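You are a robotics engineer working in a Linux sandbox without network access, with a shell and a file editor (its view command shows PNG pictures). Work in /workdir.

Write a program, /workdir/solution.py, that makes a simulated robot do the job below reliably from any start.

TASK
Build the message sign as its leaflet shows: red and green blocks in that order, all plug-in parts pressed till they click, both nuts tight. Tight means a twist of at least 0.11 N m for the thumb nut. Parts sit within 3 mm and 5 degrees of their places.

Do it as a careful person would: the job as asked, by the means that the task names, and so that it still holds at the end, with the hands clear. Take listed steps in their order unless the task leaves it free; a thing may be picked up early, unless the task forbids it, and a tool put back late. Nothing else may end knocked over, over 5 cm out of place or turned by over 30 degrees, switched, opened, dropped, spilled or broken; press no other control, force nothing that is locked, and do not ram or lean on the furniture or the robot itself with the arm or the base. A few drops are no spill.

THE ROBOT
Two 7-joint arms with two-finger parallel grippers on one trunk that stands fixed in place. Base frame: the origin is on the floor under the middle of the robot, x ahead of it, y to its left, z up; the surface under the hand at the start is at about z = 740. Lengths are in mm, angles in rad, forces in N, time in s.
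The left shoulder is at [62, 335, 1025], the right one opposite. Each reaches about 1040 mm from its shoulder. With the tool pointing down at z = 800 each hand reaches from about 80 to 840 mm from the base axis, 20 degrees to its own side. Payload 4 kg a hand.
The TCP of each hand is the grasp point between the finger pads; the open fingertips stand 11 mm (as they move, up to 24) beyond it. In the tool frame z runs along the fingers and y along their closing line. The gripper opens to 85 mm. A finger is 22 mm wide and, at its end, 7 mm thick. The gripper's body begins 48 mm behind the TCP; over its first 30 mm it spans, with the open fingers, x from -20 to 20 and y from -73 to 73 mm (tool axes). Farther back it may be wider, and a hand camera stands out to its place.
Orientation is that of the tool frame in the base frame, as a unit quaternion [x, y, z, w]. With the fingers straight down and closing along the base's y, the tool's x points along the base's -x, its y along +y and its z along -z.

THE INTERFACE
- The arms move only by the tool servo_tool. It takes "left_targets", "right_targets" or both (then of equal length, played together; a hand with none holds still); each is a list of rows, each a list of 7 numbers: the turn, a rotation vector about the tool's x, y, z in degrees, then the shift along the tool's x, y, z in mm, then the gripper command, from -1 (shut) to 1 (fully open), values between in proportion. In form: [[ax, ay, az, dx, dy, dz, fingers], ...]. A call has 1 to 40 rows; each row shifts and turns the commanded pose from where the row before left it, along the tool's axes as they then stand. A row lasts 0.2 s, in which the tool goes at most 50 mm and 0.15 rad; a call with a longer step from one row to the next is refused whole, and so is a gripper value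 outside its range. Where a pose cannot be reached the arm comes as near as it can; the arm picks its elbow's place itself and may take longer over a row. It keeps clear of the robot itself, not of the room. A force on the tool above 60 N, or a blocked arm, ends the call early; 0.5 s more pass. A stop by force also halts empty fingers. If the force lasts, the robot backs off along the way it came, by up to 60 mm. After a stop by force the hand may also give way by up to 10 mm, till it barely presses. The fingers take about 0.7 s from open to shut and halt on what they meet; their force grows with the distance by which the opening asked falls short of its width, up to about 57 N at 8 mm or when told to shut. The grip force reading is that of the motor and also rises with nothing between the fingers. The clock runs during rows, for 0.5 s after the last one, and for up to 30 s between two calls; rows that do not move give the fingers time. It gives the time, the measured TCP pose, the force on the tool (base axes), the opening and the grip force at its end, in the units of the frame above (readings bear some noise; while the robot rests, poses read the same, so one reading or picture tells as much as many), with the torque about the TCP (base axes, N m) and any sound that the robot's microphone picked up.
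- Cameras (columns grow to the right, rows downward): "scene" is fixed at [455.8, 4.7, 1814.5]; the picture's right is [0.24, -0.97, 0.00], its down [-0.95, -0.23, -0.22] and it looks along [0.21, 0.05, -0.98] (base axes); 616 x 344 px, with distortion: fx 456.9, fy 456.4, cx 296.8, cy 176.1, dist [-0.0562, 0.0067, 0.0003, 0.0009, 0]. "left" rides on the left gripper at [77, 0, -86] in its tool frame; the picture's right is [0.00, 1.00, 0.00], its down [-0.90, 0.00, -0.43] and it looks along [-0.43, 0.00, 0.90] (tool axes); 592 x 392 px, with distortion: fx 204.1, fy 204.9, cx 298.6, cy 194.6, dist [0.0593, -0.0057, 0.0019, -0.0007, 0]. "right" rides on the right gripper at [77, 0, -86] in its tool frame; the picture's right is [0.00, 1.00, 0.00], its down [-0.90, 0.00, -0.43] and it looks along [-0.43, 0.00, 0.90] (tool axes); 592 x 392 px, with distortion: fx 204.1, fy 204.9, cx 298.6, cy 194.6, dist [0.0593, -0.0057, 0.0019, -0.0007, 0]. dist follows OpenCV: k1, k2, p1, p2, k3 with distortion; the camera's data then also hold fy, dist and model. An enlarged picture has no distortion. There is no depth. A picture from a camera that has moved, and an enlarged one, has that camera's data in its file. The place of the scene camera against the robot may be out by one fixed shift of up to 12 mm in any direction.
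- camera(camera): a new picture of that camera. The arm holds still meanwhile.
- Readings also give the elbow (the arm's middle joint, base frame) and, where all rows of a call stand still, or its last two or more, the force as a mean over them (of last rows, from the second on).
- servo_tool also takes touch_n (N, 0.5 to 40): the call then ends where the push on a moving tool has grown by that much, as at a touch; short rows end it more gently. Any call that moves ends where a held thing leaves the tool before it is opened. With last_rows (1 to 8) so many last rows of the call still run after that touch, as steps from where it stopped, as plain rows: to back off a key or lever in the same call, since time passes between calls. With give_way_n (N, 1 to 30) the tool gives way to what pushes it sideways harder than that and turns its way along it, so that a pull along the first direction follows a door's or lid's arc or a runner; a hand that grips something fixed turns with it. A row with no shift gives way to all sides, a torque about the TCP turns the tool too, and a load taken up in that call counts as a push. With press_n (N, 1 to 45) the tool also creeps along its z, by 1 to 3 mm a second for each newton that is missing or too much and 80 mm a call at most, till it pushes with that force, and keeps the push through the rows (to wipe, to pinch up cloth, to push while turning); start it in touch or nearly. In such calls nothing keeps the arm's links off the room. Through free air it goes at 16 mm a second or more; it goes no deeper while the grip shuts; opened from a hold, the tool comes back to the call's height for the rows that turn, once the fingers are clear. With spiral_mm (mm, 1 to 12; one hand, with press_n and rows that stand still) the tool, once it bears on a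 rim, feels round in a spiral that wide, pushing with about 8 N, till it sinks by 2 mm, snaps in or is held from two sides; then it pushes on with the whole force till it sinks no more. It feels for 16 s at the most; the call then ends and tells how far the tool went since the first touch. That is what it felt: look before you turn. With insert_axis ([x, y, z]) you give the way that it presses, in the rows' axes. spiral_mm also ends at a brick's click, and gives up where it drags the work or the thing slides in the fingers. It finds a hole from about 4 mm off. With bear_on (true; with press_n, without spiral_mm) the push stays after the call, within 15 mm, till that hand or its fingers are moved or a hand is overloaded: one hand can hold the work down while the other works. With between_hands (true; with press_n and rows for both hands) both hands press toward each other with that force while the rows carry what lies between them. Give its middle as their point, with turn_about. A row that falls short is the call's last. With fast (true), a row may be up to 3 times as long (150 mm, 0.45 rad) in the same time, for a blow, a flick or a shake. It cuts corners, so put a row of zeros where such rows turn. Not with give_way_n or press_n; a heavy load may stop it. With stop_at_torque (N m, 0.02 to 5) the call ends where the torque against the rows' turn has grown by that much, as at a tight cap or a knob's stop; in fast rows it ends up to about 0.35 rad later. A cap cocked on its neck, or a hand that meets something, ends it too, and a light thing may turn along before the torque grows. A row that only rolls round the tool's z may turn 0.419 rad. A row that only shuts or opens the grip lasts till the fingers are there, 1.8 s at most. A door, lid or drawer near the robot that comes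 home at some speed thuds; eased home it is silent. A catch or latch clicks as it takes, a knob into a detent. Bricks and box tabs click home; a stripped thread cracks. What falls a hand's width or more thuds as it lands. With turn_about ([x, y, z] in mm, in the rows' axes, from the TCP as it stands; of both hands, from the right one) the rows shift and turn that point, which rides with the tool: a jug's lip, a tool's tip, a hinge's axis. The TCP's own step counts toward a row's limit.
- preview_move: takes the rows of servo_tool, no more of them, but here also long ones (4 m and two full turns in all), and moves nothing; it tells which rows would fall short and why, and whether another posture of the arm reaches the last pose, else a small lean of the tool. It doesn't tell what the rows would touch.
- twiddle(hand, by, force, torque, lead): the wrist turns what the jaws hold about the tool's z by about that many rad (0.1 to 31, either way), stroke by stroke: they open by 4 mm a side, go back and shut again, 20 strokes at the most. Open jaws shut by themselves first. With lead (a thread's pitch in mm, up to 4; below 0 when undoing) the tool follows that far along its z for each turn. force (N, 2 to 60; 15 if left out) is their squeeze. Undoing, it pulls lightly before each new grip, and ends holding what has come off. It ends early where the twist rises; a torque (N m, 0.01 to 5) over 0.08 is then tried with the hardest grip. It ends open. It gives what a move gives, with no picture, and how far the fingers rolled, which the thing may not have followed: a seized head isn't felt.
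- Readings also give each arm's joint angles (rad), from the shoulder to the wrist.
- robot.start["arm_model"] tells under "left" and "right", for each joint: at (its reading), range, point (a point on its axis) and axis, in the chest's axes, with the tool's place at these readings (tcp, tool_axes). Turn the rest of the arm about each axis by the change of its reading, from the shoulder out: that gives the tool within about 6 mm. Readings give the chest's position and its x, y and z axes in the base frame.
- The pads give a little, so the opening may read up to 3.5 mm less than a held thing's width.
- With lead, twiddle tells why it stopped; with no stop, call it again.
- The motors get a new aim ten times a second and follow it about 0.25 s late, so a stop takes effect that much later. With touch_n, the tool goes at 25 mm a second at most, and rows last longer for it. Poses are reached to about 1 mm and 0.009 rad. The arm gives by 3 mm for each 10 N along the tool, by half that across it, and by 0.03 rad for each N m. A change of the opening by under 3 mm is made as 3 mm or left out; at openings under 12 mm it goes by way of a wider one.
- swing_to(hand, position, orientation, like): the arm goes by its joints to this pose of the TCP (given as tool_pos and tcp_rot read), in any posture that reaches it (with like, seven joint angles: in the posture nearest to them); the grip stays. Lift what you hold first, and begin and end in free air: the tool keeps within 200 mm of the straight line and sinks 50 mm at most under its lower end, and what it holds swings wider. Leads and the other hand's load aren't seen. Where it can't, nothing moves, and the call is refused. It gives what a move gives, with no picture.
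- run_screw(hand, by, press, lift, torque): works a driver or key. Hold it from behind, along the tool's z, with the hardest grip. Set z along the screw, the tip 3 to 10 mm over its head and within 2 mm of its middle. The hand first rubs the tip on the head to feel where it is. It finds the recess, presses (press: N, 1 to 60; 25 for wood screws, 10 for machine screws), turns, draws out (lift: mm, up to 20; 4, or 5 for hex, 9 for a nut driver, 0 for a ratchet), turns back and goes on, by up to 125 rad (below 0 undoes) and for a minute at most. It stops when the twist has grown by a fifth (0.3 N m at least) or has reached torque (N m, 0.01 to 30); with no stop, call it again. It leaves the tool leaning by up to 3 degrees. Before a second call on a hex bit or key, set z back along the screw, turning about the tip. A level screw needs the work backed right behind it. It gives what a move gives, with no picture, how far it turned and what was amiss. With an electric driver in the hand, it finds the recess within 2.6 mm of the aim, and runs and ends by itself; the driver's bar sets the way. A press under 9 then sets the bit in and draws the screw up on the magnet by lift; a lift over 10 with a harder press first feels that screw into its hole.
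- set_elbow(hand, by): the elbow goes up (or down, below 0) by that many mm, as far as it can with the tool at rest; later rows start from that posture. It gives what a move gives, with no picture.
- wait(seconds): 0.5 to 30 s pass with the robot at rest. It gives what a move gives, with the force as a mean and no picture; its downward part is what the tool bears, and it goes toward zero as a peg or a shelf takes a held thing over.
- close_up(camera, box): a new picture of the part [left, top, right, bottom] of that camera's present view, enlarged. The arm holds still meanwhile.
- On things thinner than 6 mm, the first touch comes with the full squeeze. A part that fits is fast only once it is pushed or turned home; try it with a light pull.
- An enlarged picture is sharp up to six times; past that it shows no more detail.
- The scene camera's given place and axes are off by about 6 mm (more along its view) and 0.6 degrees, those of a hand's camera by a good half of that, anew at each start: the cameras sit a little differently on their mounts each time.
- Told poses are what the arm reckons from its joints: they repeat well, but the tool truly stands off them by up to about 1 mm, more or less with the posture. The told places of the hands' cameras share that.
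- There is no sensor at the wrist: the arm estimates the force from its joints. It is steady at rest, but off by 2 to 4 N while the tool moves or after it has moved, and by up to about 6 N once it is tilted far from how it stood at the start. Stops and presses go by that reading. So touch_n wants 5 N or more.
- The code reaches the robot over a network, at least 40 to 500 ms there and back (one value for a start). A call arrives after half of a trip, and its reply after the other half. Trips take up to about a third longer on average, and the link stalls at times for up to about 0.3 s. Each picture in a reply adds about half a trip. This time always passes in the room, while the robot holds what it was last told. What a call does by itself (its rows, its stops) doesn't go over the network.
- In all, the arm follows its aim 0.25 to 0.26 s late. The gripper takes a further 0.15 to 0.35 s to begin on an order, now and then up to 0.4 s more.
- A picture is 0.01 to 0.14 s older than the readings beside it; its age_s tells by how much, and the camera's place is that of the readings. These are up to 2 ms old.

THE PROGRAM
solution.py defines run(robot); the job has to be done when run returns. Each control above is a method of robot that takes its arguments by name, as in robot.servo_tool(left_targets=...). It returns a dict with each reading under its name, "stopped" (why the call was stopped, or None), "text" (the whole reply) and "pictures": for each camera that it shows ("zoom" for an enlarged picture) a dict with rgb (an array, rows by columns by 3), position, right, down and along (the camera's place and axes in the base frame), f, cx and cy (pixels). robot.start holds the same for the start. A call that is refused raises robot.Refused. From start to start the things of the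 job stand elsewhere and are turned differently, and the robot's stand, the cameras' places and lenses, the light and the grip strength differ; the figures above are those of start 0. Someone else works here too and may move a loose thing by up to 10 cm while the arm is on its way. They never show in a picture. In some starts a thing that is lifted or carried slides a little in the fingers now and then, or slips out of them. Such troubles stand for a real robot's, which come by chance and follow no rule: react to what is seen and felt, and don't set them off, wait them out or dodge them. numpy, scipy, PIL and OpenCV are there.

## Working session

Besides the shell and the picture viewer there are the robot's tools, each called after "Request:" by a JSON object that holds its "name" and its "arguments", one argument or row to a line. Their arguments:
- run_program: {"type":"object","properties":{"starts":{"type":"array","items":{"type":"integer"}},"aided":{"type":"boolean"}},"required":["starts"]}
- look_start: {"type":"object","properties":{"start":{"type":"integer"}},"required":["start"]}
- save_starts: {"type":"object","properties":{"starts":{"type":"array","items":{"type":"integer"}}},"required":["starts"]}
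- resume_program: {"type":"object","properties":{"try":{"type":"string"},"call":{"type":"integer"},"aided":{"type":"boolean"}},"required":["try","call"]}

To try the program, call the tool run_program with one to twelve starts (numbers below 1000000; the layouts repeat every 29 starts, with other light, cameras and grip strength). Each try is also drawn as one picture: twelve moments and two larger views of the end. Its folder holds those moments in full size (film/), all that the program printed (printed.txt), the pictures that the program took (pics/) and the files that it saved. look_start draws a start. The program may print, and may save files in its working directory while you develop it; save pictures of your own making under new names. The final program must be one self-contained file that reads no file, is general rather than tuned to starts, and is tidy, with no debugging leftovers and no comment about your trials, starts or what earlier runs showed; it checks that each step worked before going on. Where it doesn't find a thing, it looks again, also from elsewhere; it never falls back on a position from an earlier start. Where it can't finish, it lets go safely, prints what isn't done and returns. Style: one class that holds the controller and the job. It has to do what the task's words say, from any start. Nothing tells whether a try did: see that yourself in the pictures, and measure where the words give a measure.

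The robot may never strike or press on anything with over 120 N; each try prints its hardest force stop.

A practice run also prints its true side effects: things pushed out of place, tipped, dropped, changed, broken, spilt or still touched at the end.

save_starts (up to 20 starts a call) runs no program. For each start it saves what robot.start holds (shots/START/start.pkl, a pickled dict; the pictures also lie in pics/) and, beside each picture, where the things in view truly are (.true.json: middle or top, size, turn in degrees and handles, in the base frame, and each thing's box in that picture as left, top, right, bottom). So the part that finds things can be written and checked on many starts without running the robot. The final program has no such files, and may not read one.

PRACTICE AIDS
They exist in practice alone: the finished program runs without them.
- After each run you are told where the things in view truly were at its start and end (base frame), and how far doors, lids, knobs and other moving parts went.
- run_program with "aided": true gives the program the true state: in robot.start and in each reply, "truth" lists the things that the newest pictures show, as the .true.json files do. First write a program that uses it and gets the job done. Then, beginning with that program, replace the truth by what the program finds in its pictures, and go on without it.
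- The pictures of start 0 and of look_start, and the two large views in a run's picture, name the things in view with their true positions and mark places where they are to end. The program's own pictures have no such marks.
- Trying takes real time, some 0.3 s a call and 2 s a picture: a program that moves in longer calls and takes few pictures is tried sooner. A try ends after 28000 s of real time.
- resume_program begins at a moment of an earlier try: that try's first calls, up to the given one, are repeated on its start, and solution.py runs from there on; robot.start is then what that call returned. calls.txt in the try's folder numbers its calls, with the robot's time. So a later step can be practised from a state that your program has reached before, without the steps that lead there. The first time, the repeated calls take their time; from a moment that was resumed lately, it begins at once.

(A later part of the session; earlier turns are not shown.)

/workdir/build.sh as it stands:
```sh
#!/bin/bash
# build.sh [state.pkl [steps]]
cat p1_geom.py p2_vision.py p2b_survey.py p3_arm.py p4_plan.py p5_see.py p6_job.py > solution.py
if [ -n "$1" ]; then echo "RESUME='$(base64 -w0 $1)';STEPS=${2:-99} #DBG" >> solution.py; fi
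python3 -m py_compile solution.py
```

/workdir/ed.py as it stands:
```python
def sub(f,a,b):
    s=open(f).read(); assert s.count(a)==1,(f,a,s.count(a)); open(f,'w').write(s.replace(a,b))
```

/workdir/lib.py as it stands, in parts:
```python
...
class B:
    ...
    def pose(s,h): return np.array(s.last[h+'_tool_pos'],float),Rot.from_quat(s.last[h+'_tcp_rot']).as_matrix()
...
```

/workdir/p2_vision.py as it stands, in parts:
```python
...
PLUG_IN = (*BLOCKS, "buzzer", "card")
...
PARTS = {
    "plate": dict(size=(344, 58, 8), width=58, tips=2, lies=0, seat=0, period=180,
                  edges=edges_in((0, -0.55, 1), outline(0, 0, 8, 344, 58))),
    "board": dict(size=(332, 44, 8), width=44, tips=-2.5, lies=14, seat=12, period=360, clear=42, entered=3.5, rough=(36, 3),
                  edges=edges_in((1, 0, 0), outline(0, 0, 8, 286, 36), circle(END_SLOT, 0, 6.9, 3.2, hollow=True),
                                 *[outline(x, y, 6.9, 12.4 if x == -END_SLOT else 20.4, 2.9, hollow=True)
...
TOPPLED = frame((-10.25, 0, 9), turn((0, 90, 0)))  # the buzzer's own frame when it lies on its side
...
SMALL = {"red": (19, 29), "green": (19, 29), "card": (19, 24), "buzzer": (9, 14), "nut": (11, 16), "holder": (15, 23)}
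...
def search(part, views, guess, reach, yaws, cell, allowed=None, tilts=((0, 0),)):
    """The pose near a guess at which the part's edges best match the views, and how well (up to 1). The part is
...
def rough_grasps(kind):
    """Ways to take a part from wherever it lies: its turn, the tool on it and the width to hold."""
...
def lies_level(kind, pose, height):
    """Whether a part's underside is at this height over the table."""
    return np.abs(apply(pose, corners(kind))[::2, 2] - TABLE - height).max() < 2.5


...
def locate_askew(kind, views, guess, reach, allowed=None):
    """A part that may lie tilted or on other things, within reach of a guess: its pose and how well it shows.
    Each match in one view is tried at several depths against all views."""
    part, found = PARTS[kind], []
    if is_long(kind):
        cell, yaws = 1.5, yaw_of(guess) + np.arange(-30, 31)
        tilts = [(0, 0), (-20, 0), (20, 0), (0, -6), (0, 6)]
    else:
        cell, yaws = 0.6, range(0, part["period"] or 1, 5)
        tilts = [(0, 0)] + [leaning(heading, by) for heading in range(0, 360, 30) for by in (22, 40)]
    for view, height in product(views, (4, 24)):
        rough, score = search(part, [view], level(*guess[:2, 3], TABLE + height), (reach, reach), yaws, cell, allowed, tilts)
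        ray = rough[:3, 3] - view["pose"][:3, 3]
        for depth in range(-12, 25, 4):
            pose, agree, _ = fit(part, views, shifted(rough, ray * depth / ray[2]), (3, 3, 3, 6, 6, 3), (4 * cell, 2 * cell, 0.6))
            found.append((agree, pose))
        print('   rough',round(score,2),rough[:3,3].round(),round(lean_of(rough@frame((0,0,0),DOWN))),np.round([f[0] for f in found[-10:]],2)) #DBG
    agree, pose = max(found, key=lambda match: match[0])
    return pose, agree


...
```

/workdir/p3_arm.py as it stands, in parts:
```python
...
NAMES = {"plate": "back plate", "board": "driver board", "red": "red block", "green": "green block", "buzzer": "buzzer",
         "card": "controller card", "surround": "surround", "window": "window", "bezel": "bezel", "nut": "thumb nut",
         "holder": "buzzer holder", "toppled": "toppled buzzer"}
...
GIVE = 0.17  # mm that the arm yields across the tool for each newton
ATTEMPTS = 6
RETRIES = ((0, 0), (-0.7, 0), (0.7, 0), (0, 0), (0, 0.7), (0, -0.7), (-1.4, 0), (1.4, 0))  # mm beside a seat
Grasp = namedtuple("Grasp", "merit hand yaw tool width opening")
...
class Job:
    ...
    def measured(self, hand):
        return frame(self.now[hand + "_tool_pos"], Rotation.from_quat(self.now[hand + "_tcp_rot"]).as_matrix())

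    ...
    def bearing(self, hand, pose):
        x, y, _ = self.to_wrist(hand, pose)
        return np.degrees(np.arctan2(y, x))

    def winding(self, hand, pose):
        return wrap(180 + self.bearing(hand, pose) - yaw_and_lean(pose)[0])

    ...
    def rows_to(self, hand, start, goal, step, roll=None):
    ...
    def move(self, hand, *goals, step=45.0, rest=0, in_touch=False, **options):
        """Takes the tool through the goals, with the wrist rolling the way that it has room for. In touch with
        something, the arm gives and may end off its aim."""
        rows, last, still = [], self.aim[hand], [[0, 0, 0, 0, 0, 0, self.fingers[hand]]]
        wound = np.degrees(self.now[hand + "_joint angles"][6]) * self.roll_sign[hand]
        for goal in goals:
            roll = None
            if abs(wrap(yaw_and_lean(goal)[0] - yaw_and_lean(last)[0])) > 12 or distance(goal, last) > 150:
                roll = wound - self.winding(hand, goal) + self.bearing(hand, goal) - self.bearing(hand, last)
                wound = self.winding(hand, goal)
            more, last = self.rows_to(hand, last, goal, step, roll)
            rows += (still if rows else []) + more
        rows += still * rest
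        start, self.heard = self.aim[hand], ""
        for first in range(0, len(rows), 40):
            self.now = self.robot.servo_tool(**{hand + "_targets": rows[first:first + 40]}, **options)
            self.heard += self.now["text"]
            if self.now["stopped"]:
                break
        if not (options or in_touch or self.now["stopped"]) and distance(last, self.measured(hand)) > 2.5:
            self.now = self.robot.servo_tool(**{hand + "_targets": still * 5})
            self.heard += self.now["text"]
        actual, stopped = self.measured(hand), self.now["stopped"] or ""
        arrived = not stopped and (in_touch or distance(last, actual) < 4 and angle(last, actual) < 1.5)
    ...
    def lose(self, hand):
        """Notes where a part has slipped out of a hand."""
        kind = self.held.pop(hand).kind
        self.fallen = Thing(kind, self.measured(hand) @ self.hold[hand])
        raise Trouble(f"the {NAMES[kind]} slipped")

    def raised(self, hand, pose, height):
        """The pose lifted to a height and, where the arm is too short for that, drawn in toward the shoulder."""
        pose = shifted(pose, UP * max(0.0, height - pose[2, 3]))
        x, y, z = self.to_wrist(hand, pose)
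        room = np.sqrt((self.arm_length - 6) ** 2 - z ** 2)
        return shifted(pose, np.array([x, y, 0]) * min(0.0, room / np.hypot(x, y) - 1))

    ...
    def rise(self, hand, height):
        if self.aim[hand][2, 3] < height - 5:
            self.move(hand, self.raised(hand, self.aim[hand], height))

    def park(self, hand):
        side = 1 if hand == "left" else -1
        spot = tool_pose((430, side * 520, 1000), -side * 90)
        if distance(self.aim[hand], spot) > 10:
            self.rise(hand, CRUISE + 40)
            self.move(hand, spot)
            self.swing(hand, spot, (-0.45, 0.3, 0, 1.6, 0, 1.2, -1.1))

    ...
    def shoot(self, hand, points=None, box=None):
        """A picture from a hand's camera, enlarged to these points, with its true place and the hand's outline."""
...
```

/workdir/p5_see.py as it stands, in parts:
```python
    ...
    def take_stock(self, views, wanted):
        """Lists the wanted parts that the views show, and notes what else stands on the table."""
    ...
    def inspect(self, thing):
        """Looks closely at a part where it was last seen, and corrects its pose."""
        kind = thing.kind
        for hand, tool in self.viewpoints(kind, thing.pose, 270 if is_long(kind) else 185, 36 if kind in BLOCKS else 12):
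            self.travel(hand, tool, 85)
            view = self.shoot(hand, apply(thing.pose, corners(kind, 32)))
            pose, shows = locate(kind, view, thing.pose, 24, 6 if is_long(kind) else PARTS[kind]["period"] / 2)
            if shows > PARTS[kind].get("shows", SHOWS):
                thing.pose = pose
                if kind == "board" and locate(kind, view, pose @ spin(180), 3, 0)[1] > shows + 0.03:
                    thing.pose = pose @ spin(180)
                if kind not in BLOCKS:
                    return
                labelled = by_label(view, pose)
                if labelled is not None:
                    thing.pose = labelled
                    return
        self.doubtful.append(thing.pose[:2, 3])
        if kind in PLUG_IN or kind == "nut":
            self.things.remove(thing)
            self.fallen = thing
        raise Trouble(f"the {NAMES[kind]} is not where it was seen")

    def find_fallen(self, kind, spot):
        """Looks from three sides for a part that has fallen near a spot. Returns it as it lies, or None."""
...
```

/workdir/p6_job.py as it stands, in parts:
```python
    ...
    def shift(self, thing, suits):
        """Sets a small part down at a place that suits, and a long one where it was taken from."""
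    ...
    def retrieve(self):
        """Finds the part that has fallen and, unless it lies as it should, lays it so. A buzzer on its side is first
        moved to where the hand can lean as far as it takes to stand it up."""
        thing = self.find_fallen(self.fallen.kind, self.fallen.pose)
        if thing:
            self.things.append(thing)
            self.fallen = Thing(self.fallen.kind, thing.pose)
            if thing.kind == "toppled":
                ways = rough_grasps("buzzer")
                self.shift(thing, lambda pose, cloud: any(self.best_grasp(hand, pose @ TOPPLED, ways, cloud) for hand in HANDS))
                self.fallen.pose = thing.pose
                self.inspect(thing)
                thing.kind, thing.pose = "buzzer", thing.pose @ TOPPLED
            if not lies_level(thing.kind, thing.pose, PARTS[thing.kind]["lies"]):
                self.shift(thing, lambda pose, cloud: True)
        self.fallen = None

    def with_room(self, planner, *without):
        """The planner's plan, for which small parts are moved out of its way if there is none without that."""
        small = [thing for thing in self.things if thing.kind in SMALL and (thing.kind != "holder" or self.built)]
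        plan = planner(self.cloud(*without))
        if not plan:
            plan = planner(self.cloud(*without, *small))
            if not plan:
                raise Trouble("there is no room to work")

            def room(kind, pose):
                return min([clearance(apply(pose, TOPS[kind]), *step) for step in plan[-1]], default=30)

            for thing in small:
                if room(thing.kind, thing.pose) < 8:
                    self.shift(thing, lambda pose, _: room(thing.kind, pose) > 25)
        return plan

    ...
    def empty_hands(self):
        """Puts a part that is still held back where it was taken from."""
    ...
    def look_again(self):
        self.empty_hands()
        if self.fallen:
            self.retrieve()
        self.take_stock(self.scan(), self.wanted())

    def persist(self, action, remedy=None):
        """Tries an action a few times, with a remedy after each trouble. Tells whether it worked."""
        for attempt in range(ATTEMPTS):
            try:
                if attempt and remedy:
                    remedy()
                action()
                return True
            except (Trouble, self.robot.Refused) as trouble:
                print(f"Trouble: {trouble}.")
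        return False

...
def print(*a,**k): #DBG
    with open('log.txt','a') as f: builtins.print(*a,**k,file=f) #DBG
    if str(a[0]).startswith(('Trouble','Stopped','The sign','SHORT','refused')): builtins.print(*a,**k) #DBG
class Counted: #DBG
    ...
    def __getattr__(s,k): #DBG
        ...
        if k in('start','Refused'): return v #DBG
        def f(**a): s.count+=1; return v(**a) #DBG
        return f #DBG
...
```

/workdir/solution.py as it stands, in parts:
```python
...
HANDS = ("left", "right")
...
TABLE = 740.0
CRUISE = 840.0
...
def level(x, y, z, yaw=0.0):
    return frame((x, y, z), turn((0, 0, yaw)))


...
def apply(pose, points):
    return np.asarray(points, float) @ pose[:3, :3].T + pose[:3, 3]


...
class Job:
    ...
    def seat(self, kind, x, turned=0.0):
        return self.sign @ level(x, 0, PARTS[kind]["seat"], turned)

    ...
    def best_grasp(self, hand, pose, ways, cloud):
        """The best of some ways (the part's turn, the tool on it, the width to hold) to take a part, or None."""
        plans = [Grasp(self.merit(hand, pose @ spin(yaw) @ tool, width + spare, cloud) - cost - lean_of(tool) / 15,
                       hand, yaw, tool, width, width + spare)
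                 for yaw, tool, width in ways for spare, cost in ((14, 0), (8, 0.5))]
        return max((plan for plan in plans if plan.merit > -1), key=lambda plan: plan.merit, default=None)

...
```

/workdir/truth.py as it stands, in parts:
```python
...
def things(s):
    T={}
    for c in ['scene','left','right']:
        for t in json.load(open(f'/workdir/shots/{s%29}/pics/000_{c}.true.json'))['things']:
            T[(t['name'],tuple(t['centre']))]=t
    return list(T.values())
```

```bash
cd /workdir && ./px - <<'E'
from ed import sub
f='p6_job.py'
s=open(f).read(); a=s.index('        thing = self.find_fallen('); b=s.index('    def with_room(')
s=s[:a]+'''        self.things = [thing for thing in self.things if thing is not self.fallen]
        thing = self.find_fallen(self.fallen.kind.replace("toppled", "buzzer"), self.fallen.pose)
        if not thing:
            return
        self.things.append(thing)
        self.fallen, ways = thing, rough_grasps("buzzer")
        if thing.kind == "toppled":
            self.shift(thing, lambda pose, cloud: any(self.best_grasp(hand, pose @ TOPPLED, ways, cloud) for hand in HANDS))
            self.inspect(thing)
            thing.kind, thing.pose = "buzzer", thing.pose @ TOPPLED
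        if not lies_level(thing.kind, thing.pose, PARTS[thing.kind]["lies"]):
            self.shift(thing, lambda pose, cloud: True)

'''+s[b:]; open(f,'w').write(s)
sub(f,'''            self.retrieve()
        self.take_stock(''','''            self.persist(self.retrieve, self.empty_hands, 3)
            self.empty_hands()
        self.fallen = None
        self.take_stock(''')
sub(f,"def persist(self, action, remedy=None):","def persist(self, action, remedy=None, attempts=6):")
sub(f,"range(ATTEMPTS)","range(attempts)")
sub('p3_arm.py',"ATTEMPTS = 6\n","")
sub(f,"        def f(**a): s.count+=1; return v(**a) #DBG","""        def f(**a): s.count+=1; r=v(**a); s.truth=r.get('truth') or getattr(s.r,'truth',None); return r #DBG""")
sub('p5_see.py','''        if kind in PLUG_IN or kind == "nut":
            self.things.remove(thing)
            self.fallen = thing
''','''        if kind in SMALL:
            self.fallen = thing
''')
sub('p2_vision.py',"cell, yaws = 0.6, range","cell, yaws = 0.8, range")
sub('p2_vision.py','''    for view, height in product(views, (4, 24)):
        rough, score = search(part, [view], level(*guess[:2, 3], TABLE + height), (reach, reach), yaws, cell, allowed, tilts)
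''','''    for view in views:
        rough, score = search(part, [view], level(*guess[:2, 3], TABLE + 14), (reach, reach), yaws, cell, allowed, tilts)
''')
sub('p2_vision.py',"range(-12, 25, 4):","range(-18, 35, 4):")
sub('p2_vision.py',"found[-10:]","found[-14:]")
E
cat > tmp/exp_drop.py <<'E'

import pickle as _pk
_carry,_find=Job.carry,Job.find_fallen
TIMES=1
def carry(self,hand,pose):
    kind=self.held[hand].kind; key=(len(self.built),); D=self.__dict__.setdefault('D',{})
    rng=self.__dict__.setdefault('rng',np.random.default_rng(int(self.now['clock']*1000)%9973))
    if D.get(key,0)<TIMES and not self.fallen and kind not in SKIP:
        D[key]=D.get(key,0)+1
        self.park(HANDS[hand=='left']); self.rise(hand,CRUISE)
        goal=self.raised(hand,pose@np.linalg.inv(self.hold[hand]),CRUISE); a=self.aim[hand]
        roll=np.degrees(self.now[hand+'_joint angles'][6])*self.roll_sign[hand]-self.winding(hand,goal)+self.bearing(hand,goal)-self.bearing(hand,a)
        rows,_=self.rows_to(hand,a,goal,45,roll); n=int(rng.integers(min(2,len(rows)),len(rows)+1)); rows=rows[:n]
        for r in rows[-2:]: r[6]=min(1,(self.gap+14)/42.5-1)
        self.now=self.robot.servo_tool(**{hand+'_targets':rows}); self.aim[hand]=self.measured(hand); self.fingers[hand]=rows[-1][6]
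        print('INJECT',kind,n); self.lose(hand)
    _carry(self,hand,pose)
def find(self,kind,spot):
    n=self.robot.count; views=[]; shoot=self.shoot
    def keep(*a,**k): v=shoot(*a,**k); views.append(v); return v
    self.shoot=keep
    try: r=_find(self,kind,spot)
    finally: del self.shoot
    T=self.robot.truth; T=T.get('things',T) if isinstance(T,dict) else T
    w={'card':'controller','nut':'thumb'}.get(kind,kind); T=[t for t in T or [] if w in t['name'] and 'holder' not in t['name']]
    T=sorted(T,key=lambda t:np.linalg.norm(np.subtract(t['centre'][:2],spot[:2,3])))[:2]
    print('  TRUTH',[(t['centre'],t['size']) for t in T],'found mid',r and apply(r.pose,(0,0,PARTS[r.kind]['size'][2]/2)).round(1))
    others=[t.pose for t in self.things if t.kind==kind]+[self.seat(kind,x) for b,x in self.built if b==kind]
    _pk.dump((kind,spot,[{k:v for k,v in w.items()} for w in views],others,T),open(f'fall_{n}.pkl','wb'))
    return r
Job.carry,Job.find_fallen=carry,find
SKIP=('holder',)
E
./build.sh; cat tmp/exp_drop.py >> solution.py
```

```text
(no output)
```

Request:
{"name": "run_program", "arguments": {
  "starts": [111,113],
  "aided": true
}}

```text
start 111: the program ran to its end; ended at 473 s after 223 calls; force stops 0; side effects: none; picture: runs/052_start111/film.png
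truly, at the start (base frame, mm): sign back plate middle [633.0, 30.0, 764.0], turned -87.0 degrees; driver board middle [522.0, 228.0, 758.0], turned -88.0 degrees; sign surround middle [538.0, -132.0, 752.0], turned -89.0 degrees; sign window middle [819.0, 233.0, 755.0], turned -79.0 degrees; sign bezel middle [778.0, -165.0, 756.0], turned -90.0 degrees; green dot matrix block middle [595.0, 412.0, 747.0], turned -133.0 degrees; red dot matrix block middle [609.0, 277.0, 747.0], turned -155.0 degrees; red dot matrix block middle [638.0, -243.0, 747.0], turned 96.0 degrees; green dot matrix block middle [544.0, -363.0, 747.0], turned -163.0 degrees; red dot matrix block middle [677.0, 407.0, 747.0], turned 51.0 degrees; red dot matrix block middle [701.0, 257.0, 747.0], turned -164.0 degrees; controller card middle [854.0, -132.0, 747.0], turned -2.0 degrees; buzzer middle [682.0, -347.0, 748.0], turned -9.0 degrees; thumb nut middle [488.0, -339.0, 747.0], turned -120.0 degrees; thumb nut middle [724.0, 112.0, 747.0], turned 121.0 degrees; parts rest middle [522.0, 228.0, 747.0], turned -88.0 degrees
truly, at the end (base frame, mm): sign back plate middle [633.0, 30.0, 764.0], turned -87.0 degrees; driver board middle [539.0, 120.0, 761.0], turned -85.0 degrees; sign surround middle [538.0, -133.0, 752.0], turned -89.0 degrees; sign window middle [819.0, 233.0, 755.0], turned -79.0 degrees; sign bezel middle [778.0, -165.0, 756.0], turned -90.0 degrees; green dot matrix block middle [595.0, 412.0, 747.0], turned -133.0 degrees; red dot matrix block middle [609.0, 277.0, 747.0], turned -155.0 degrees; red dot matrix block middle [638.0, -243.0, 747.0], turned 96.0 degrees; green dot matrix block middle [544.0, -363.0, 747.0], turned -163.0 degrees; red dot matrix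 block middle [677.0, 407.0, 747.0], turned 51.0 degrees; red dot matrix block middle [701.0, 257.0, 747.0], turned -164.0 degrees; controller card middle [854.0, -132.0, 747.0], turned -2.0 degrees; buzzer middle [682.0, -347.0, 748.0], turned -9.0 degrees; thumb nut middle [488.0, -339.0, 747.0], turned -120.0 degrees; thumb nut middle [724.0, 112.0, 747.0], turned 121.0 degrees; power lead middle [619.0, -525.0, 743.0]
Trouble: the driver board slipped.
Trouble: the fingers missed the driver board.
Trouble: the fingers missed the driver board.
Trouble: the fingers missed the driver board.
Trouble: the fingers missed the driver board.
Trouble: the fingers missed the driver board.
Stopped. Not fitted: driver board, green block, red block, red block, green block, red block, red block, buzzer, controller card, surround, window, bezel, thumb nut, thumb nut.

start 113: the program ran to its end; ended at 728 s after 331 calls; force stops 0; side effects: none; picture: runs/052_start113/film.png
truly, at the start (base frame, mm): sign back plate middle [705.0, 18.0, 764.0], turned -90.0 degrees; driver board middle [586.0, 267.0, 758.0], turned -93.0 degrees; sign surround middle [559.0, -113.0, 752.0], turned -95.0 degrees; sign window middle [849.0, 250.0, 755.0], turned -85.0 degrees; sign bezel middle [844.0, -161.0, 756.0], turned -86.0 degrees; green dot matrix block middle [755.0, 330.0, 747.0], turned -103.0 degrees; red dot matrix block middle [750.0, 249.0, 747.0], turned 127.0 degrees; red dot matrix block middle [758.0, -219.0, 747.0], turned 94.0 degrees; green dot matrix block middle [771.0, -378.0, 747.0], turned -83.0 degrees; red dot matrix block middle [693.0, 321.0, 747.0], turned -89.0 degrees; red dot matrix block middle [717.0, 392.0, 747.0], turned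 -90.0 degrees; controller card middle [655.0, -198.0, 747.0], turned 67.0 degrees; buzzer middle [639.0, -105.0, 748.0], turned 49.0 degrees; thumb nut middle [647.0, -298.0, 747.0], turned 76.0 degrees; thumb nut middle [688.0, -244.0, 747.0], turned -1.0 degrees; parts rest middle [586.0, 267.0, 747.0], turned -93.0 degrees
truly, at the end (base frame, mm): sign back plate middle [661.0, 86.0, 764.0], turned -98.0 degrees; driver board middle [549.0, 99.0, 753.0], turned -131.0 degrees; sign surround middle [560.0, -114.0, 752.0], turned -95.0 degrees; sign window middle [849.0, 250.0, 755.0], turned -85.0 degrees; sign bezel middle [844.0, -161.0, 756.0], turned -86.0 degrees; green dot matrix block middle [755.0, 330.0, 747.0], turned -103.0 degrees; red dot matrix block middle [750.0, 249.0, 747.0], turned 127.0 degrees; red dot matrix block middle [758.0, -219.0, 747.0], turned 94.0 degrees; green dot matrix block middle [771.0, -378.0, 747.0], turned -83.0 degrees; red dot matrix block middle [693.0, 321.0, 747.0], turned -89.0 degrees; red dot matrix block middle [717.0, 392.0, 747.0], turned -90.0 degrees; controller card middle [655.0, -198.0, 747.0], turned 67.0 degrees; buzzer middle [641.0, -110.0, 747.0], turned 48.0 degrees; thumb nut middle [647.0, -298.0, 747.0], turned 76.0 degrees; thumb nut middle [688.0, -244.0, 747.0], turned -1.0 degrees; power lead middle [669.0, -525.0, 743.0]
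Trouble: the back plate slipped.
Trouble: the driver board slipped.
Trouble: the driver board slipped.
Trouble: the driver board slipped.
Trouble: the driver board is not where it was seen.
Trouble: the driver board is not where it was seen.
Trouble: the driver board is not where it was seen.
Stopped. Not fitted: driver board, green block, red block, red block, green block, red block, red block, buzzer, controller card, surround, window, bezel, thumb nut, thumb nut.
```

```bash
cd /workdir; wc -l p*_*.py; cat tmp/exp_drop.py; ls runs | tail -8
```

```text
  117 p1_geom.py
  323 p2_vision.py
  172 p2b_survey.py
  207 p3_arm.py
  136 p4_plan.py
  281 p5_see.py
  381 p6_job.py
 1617 total

import pickle as _pk
_carry,_find=Job.carry,Job.find_fallen
TIMES=1
def carry(self,hand,pose):
    kind=self.held[hand].kind; key=(len(self.built),); D=self.__dict__.setdefault('D',{})
    rng=self.__dict__.setdefault('rng',np.random.default_rng(int(self.now['clock']*1000)%9973))
    if D.get(key,0)<TIMES and not self.fallen and kind not in SKIP:
        D[key]=D.get(key,0)+1
        self.park(HANDS[hand=='left']); self.rise(hand,CRUISE)
        goal=self.raised(hand,pose@np.linalg.inv(self.hold[hand]),CRUISE); a=self.aim[hand]
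        roll=np.degrees(self.now[hand+'_joint angles'][6])*self.roll_sign[hand]-self.winding(hand,goal)+self.bearing(hand,goal)-self.bearing(hand,a)
        rows,_=self.rows_to(hand,a,goal,45,roll); n=int(rng.integers(min(2,len(rows)),len(rows)+1)); rows=rows[:n]
        for r in rows[-2:]: r[6]=min(1,(self.gap+14)/42.5-1)
        self.now=self.robot.servo_tool(**{hand+'_targets':rows}); self.aim[hand]=self.measured(hand); self.fingers[hand]=rows[-1][6]
        print('INJECT',kind,n); self.lose(hand)
    _carry(self,hand,pose)
def find(self,kind,spot):
    n=self.robot.count; views=[]; shoot=self.shoot
    def keep(*a,**k): v=shoot(*a,**k); views.append(v); return v
    self.shoot=keep
    try: r=_find(self,kind,spot)
    finally: del self.shoot
    T=self.robot.truth; T=T.get('things',T) if isinstance(T,dict) else T
    w={'card':'controller','nut':'thumb'}.get(kind,kind); T=[t for t in T or [] if w in t['name'] and 'holder' not in t['name']]
    T=sorted(T,key=lambda t:np.linalg.norm(np.subtract(t['centre'][:2],spot[:2,3])))[:2]
    print('  TRUTH',[(t['centre'],t['size']) for t in T],'found mid',r and apply(r.pose,(0,0,PARTS[r.kind]['size'][2]/2)).round(1))
    others=[t.pose for t in self.things if t.kind==kind]+[self.seat(kind,x) for b,x in self.built if b==kind]
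    _pk.dump((kind,spot,[{k:v for k,v in w.items()} for w in views],others,T),open(f'fall_{n}.pkl','wb'))
    return r
Job.carry,Job.find_fallen=carry,find
SKIP=('holder',)
048_start116
048_start117
048_start118
049_start112
050_start112
051_start111
052_start111
052_start113
```

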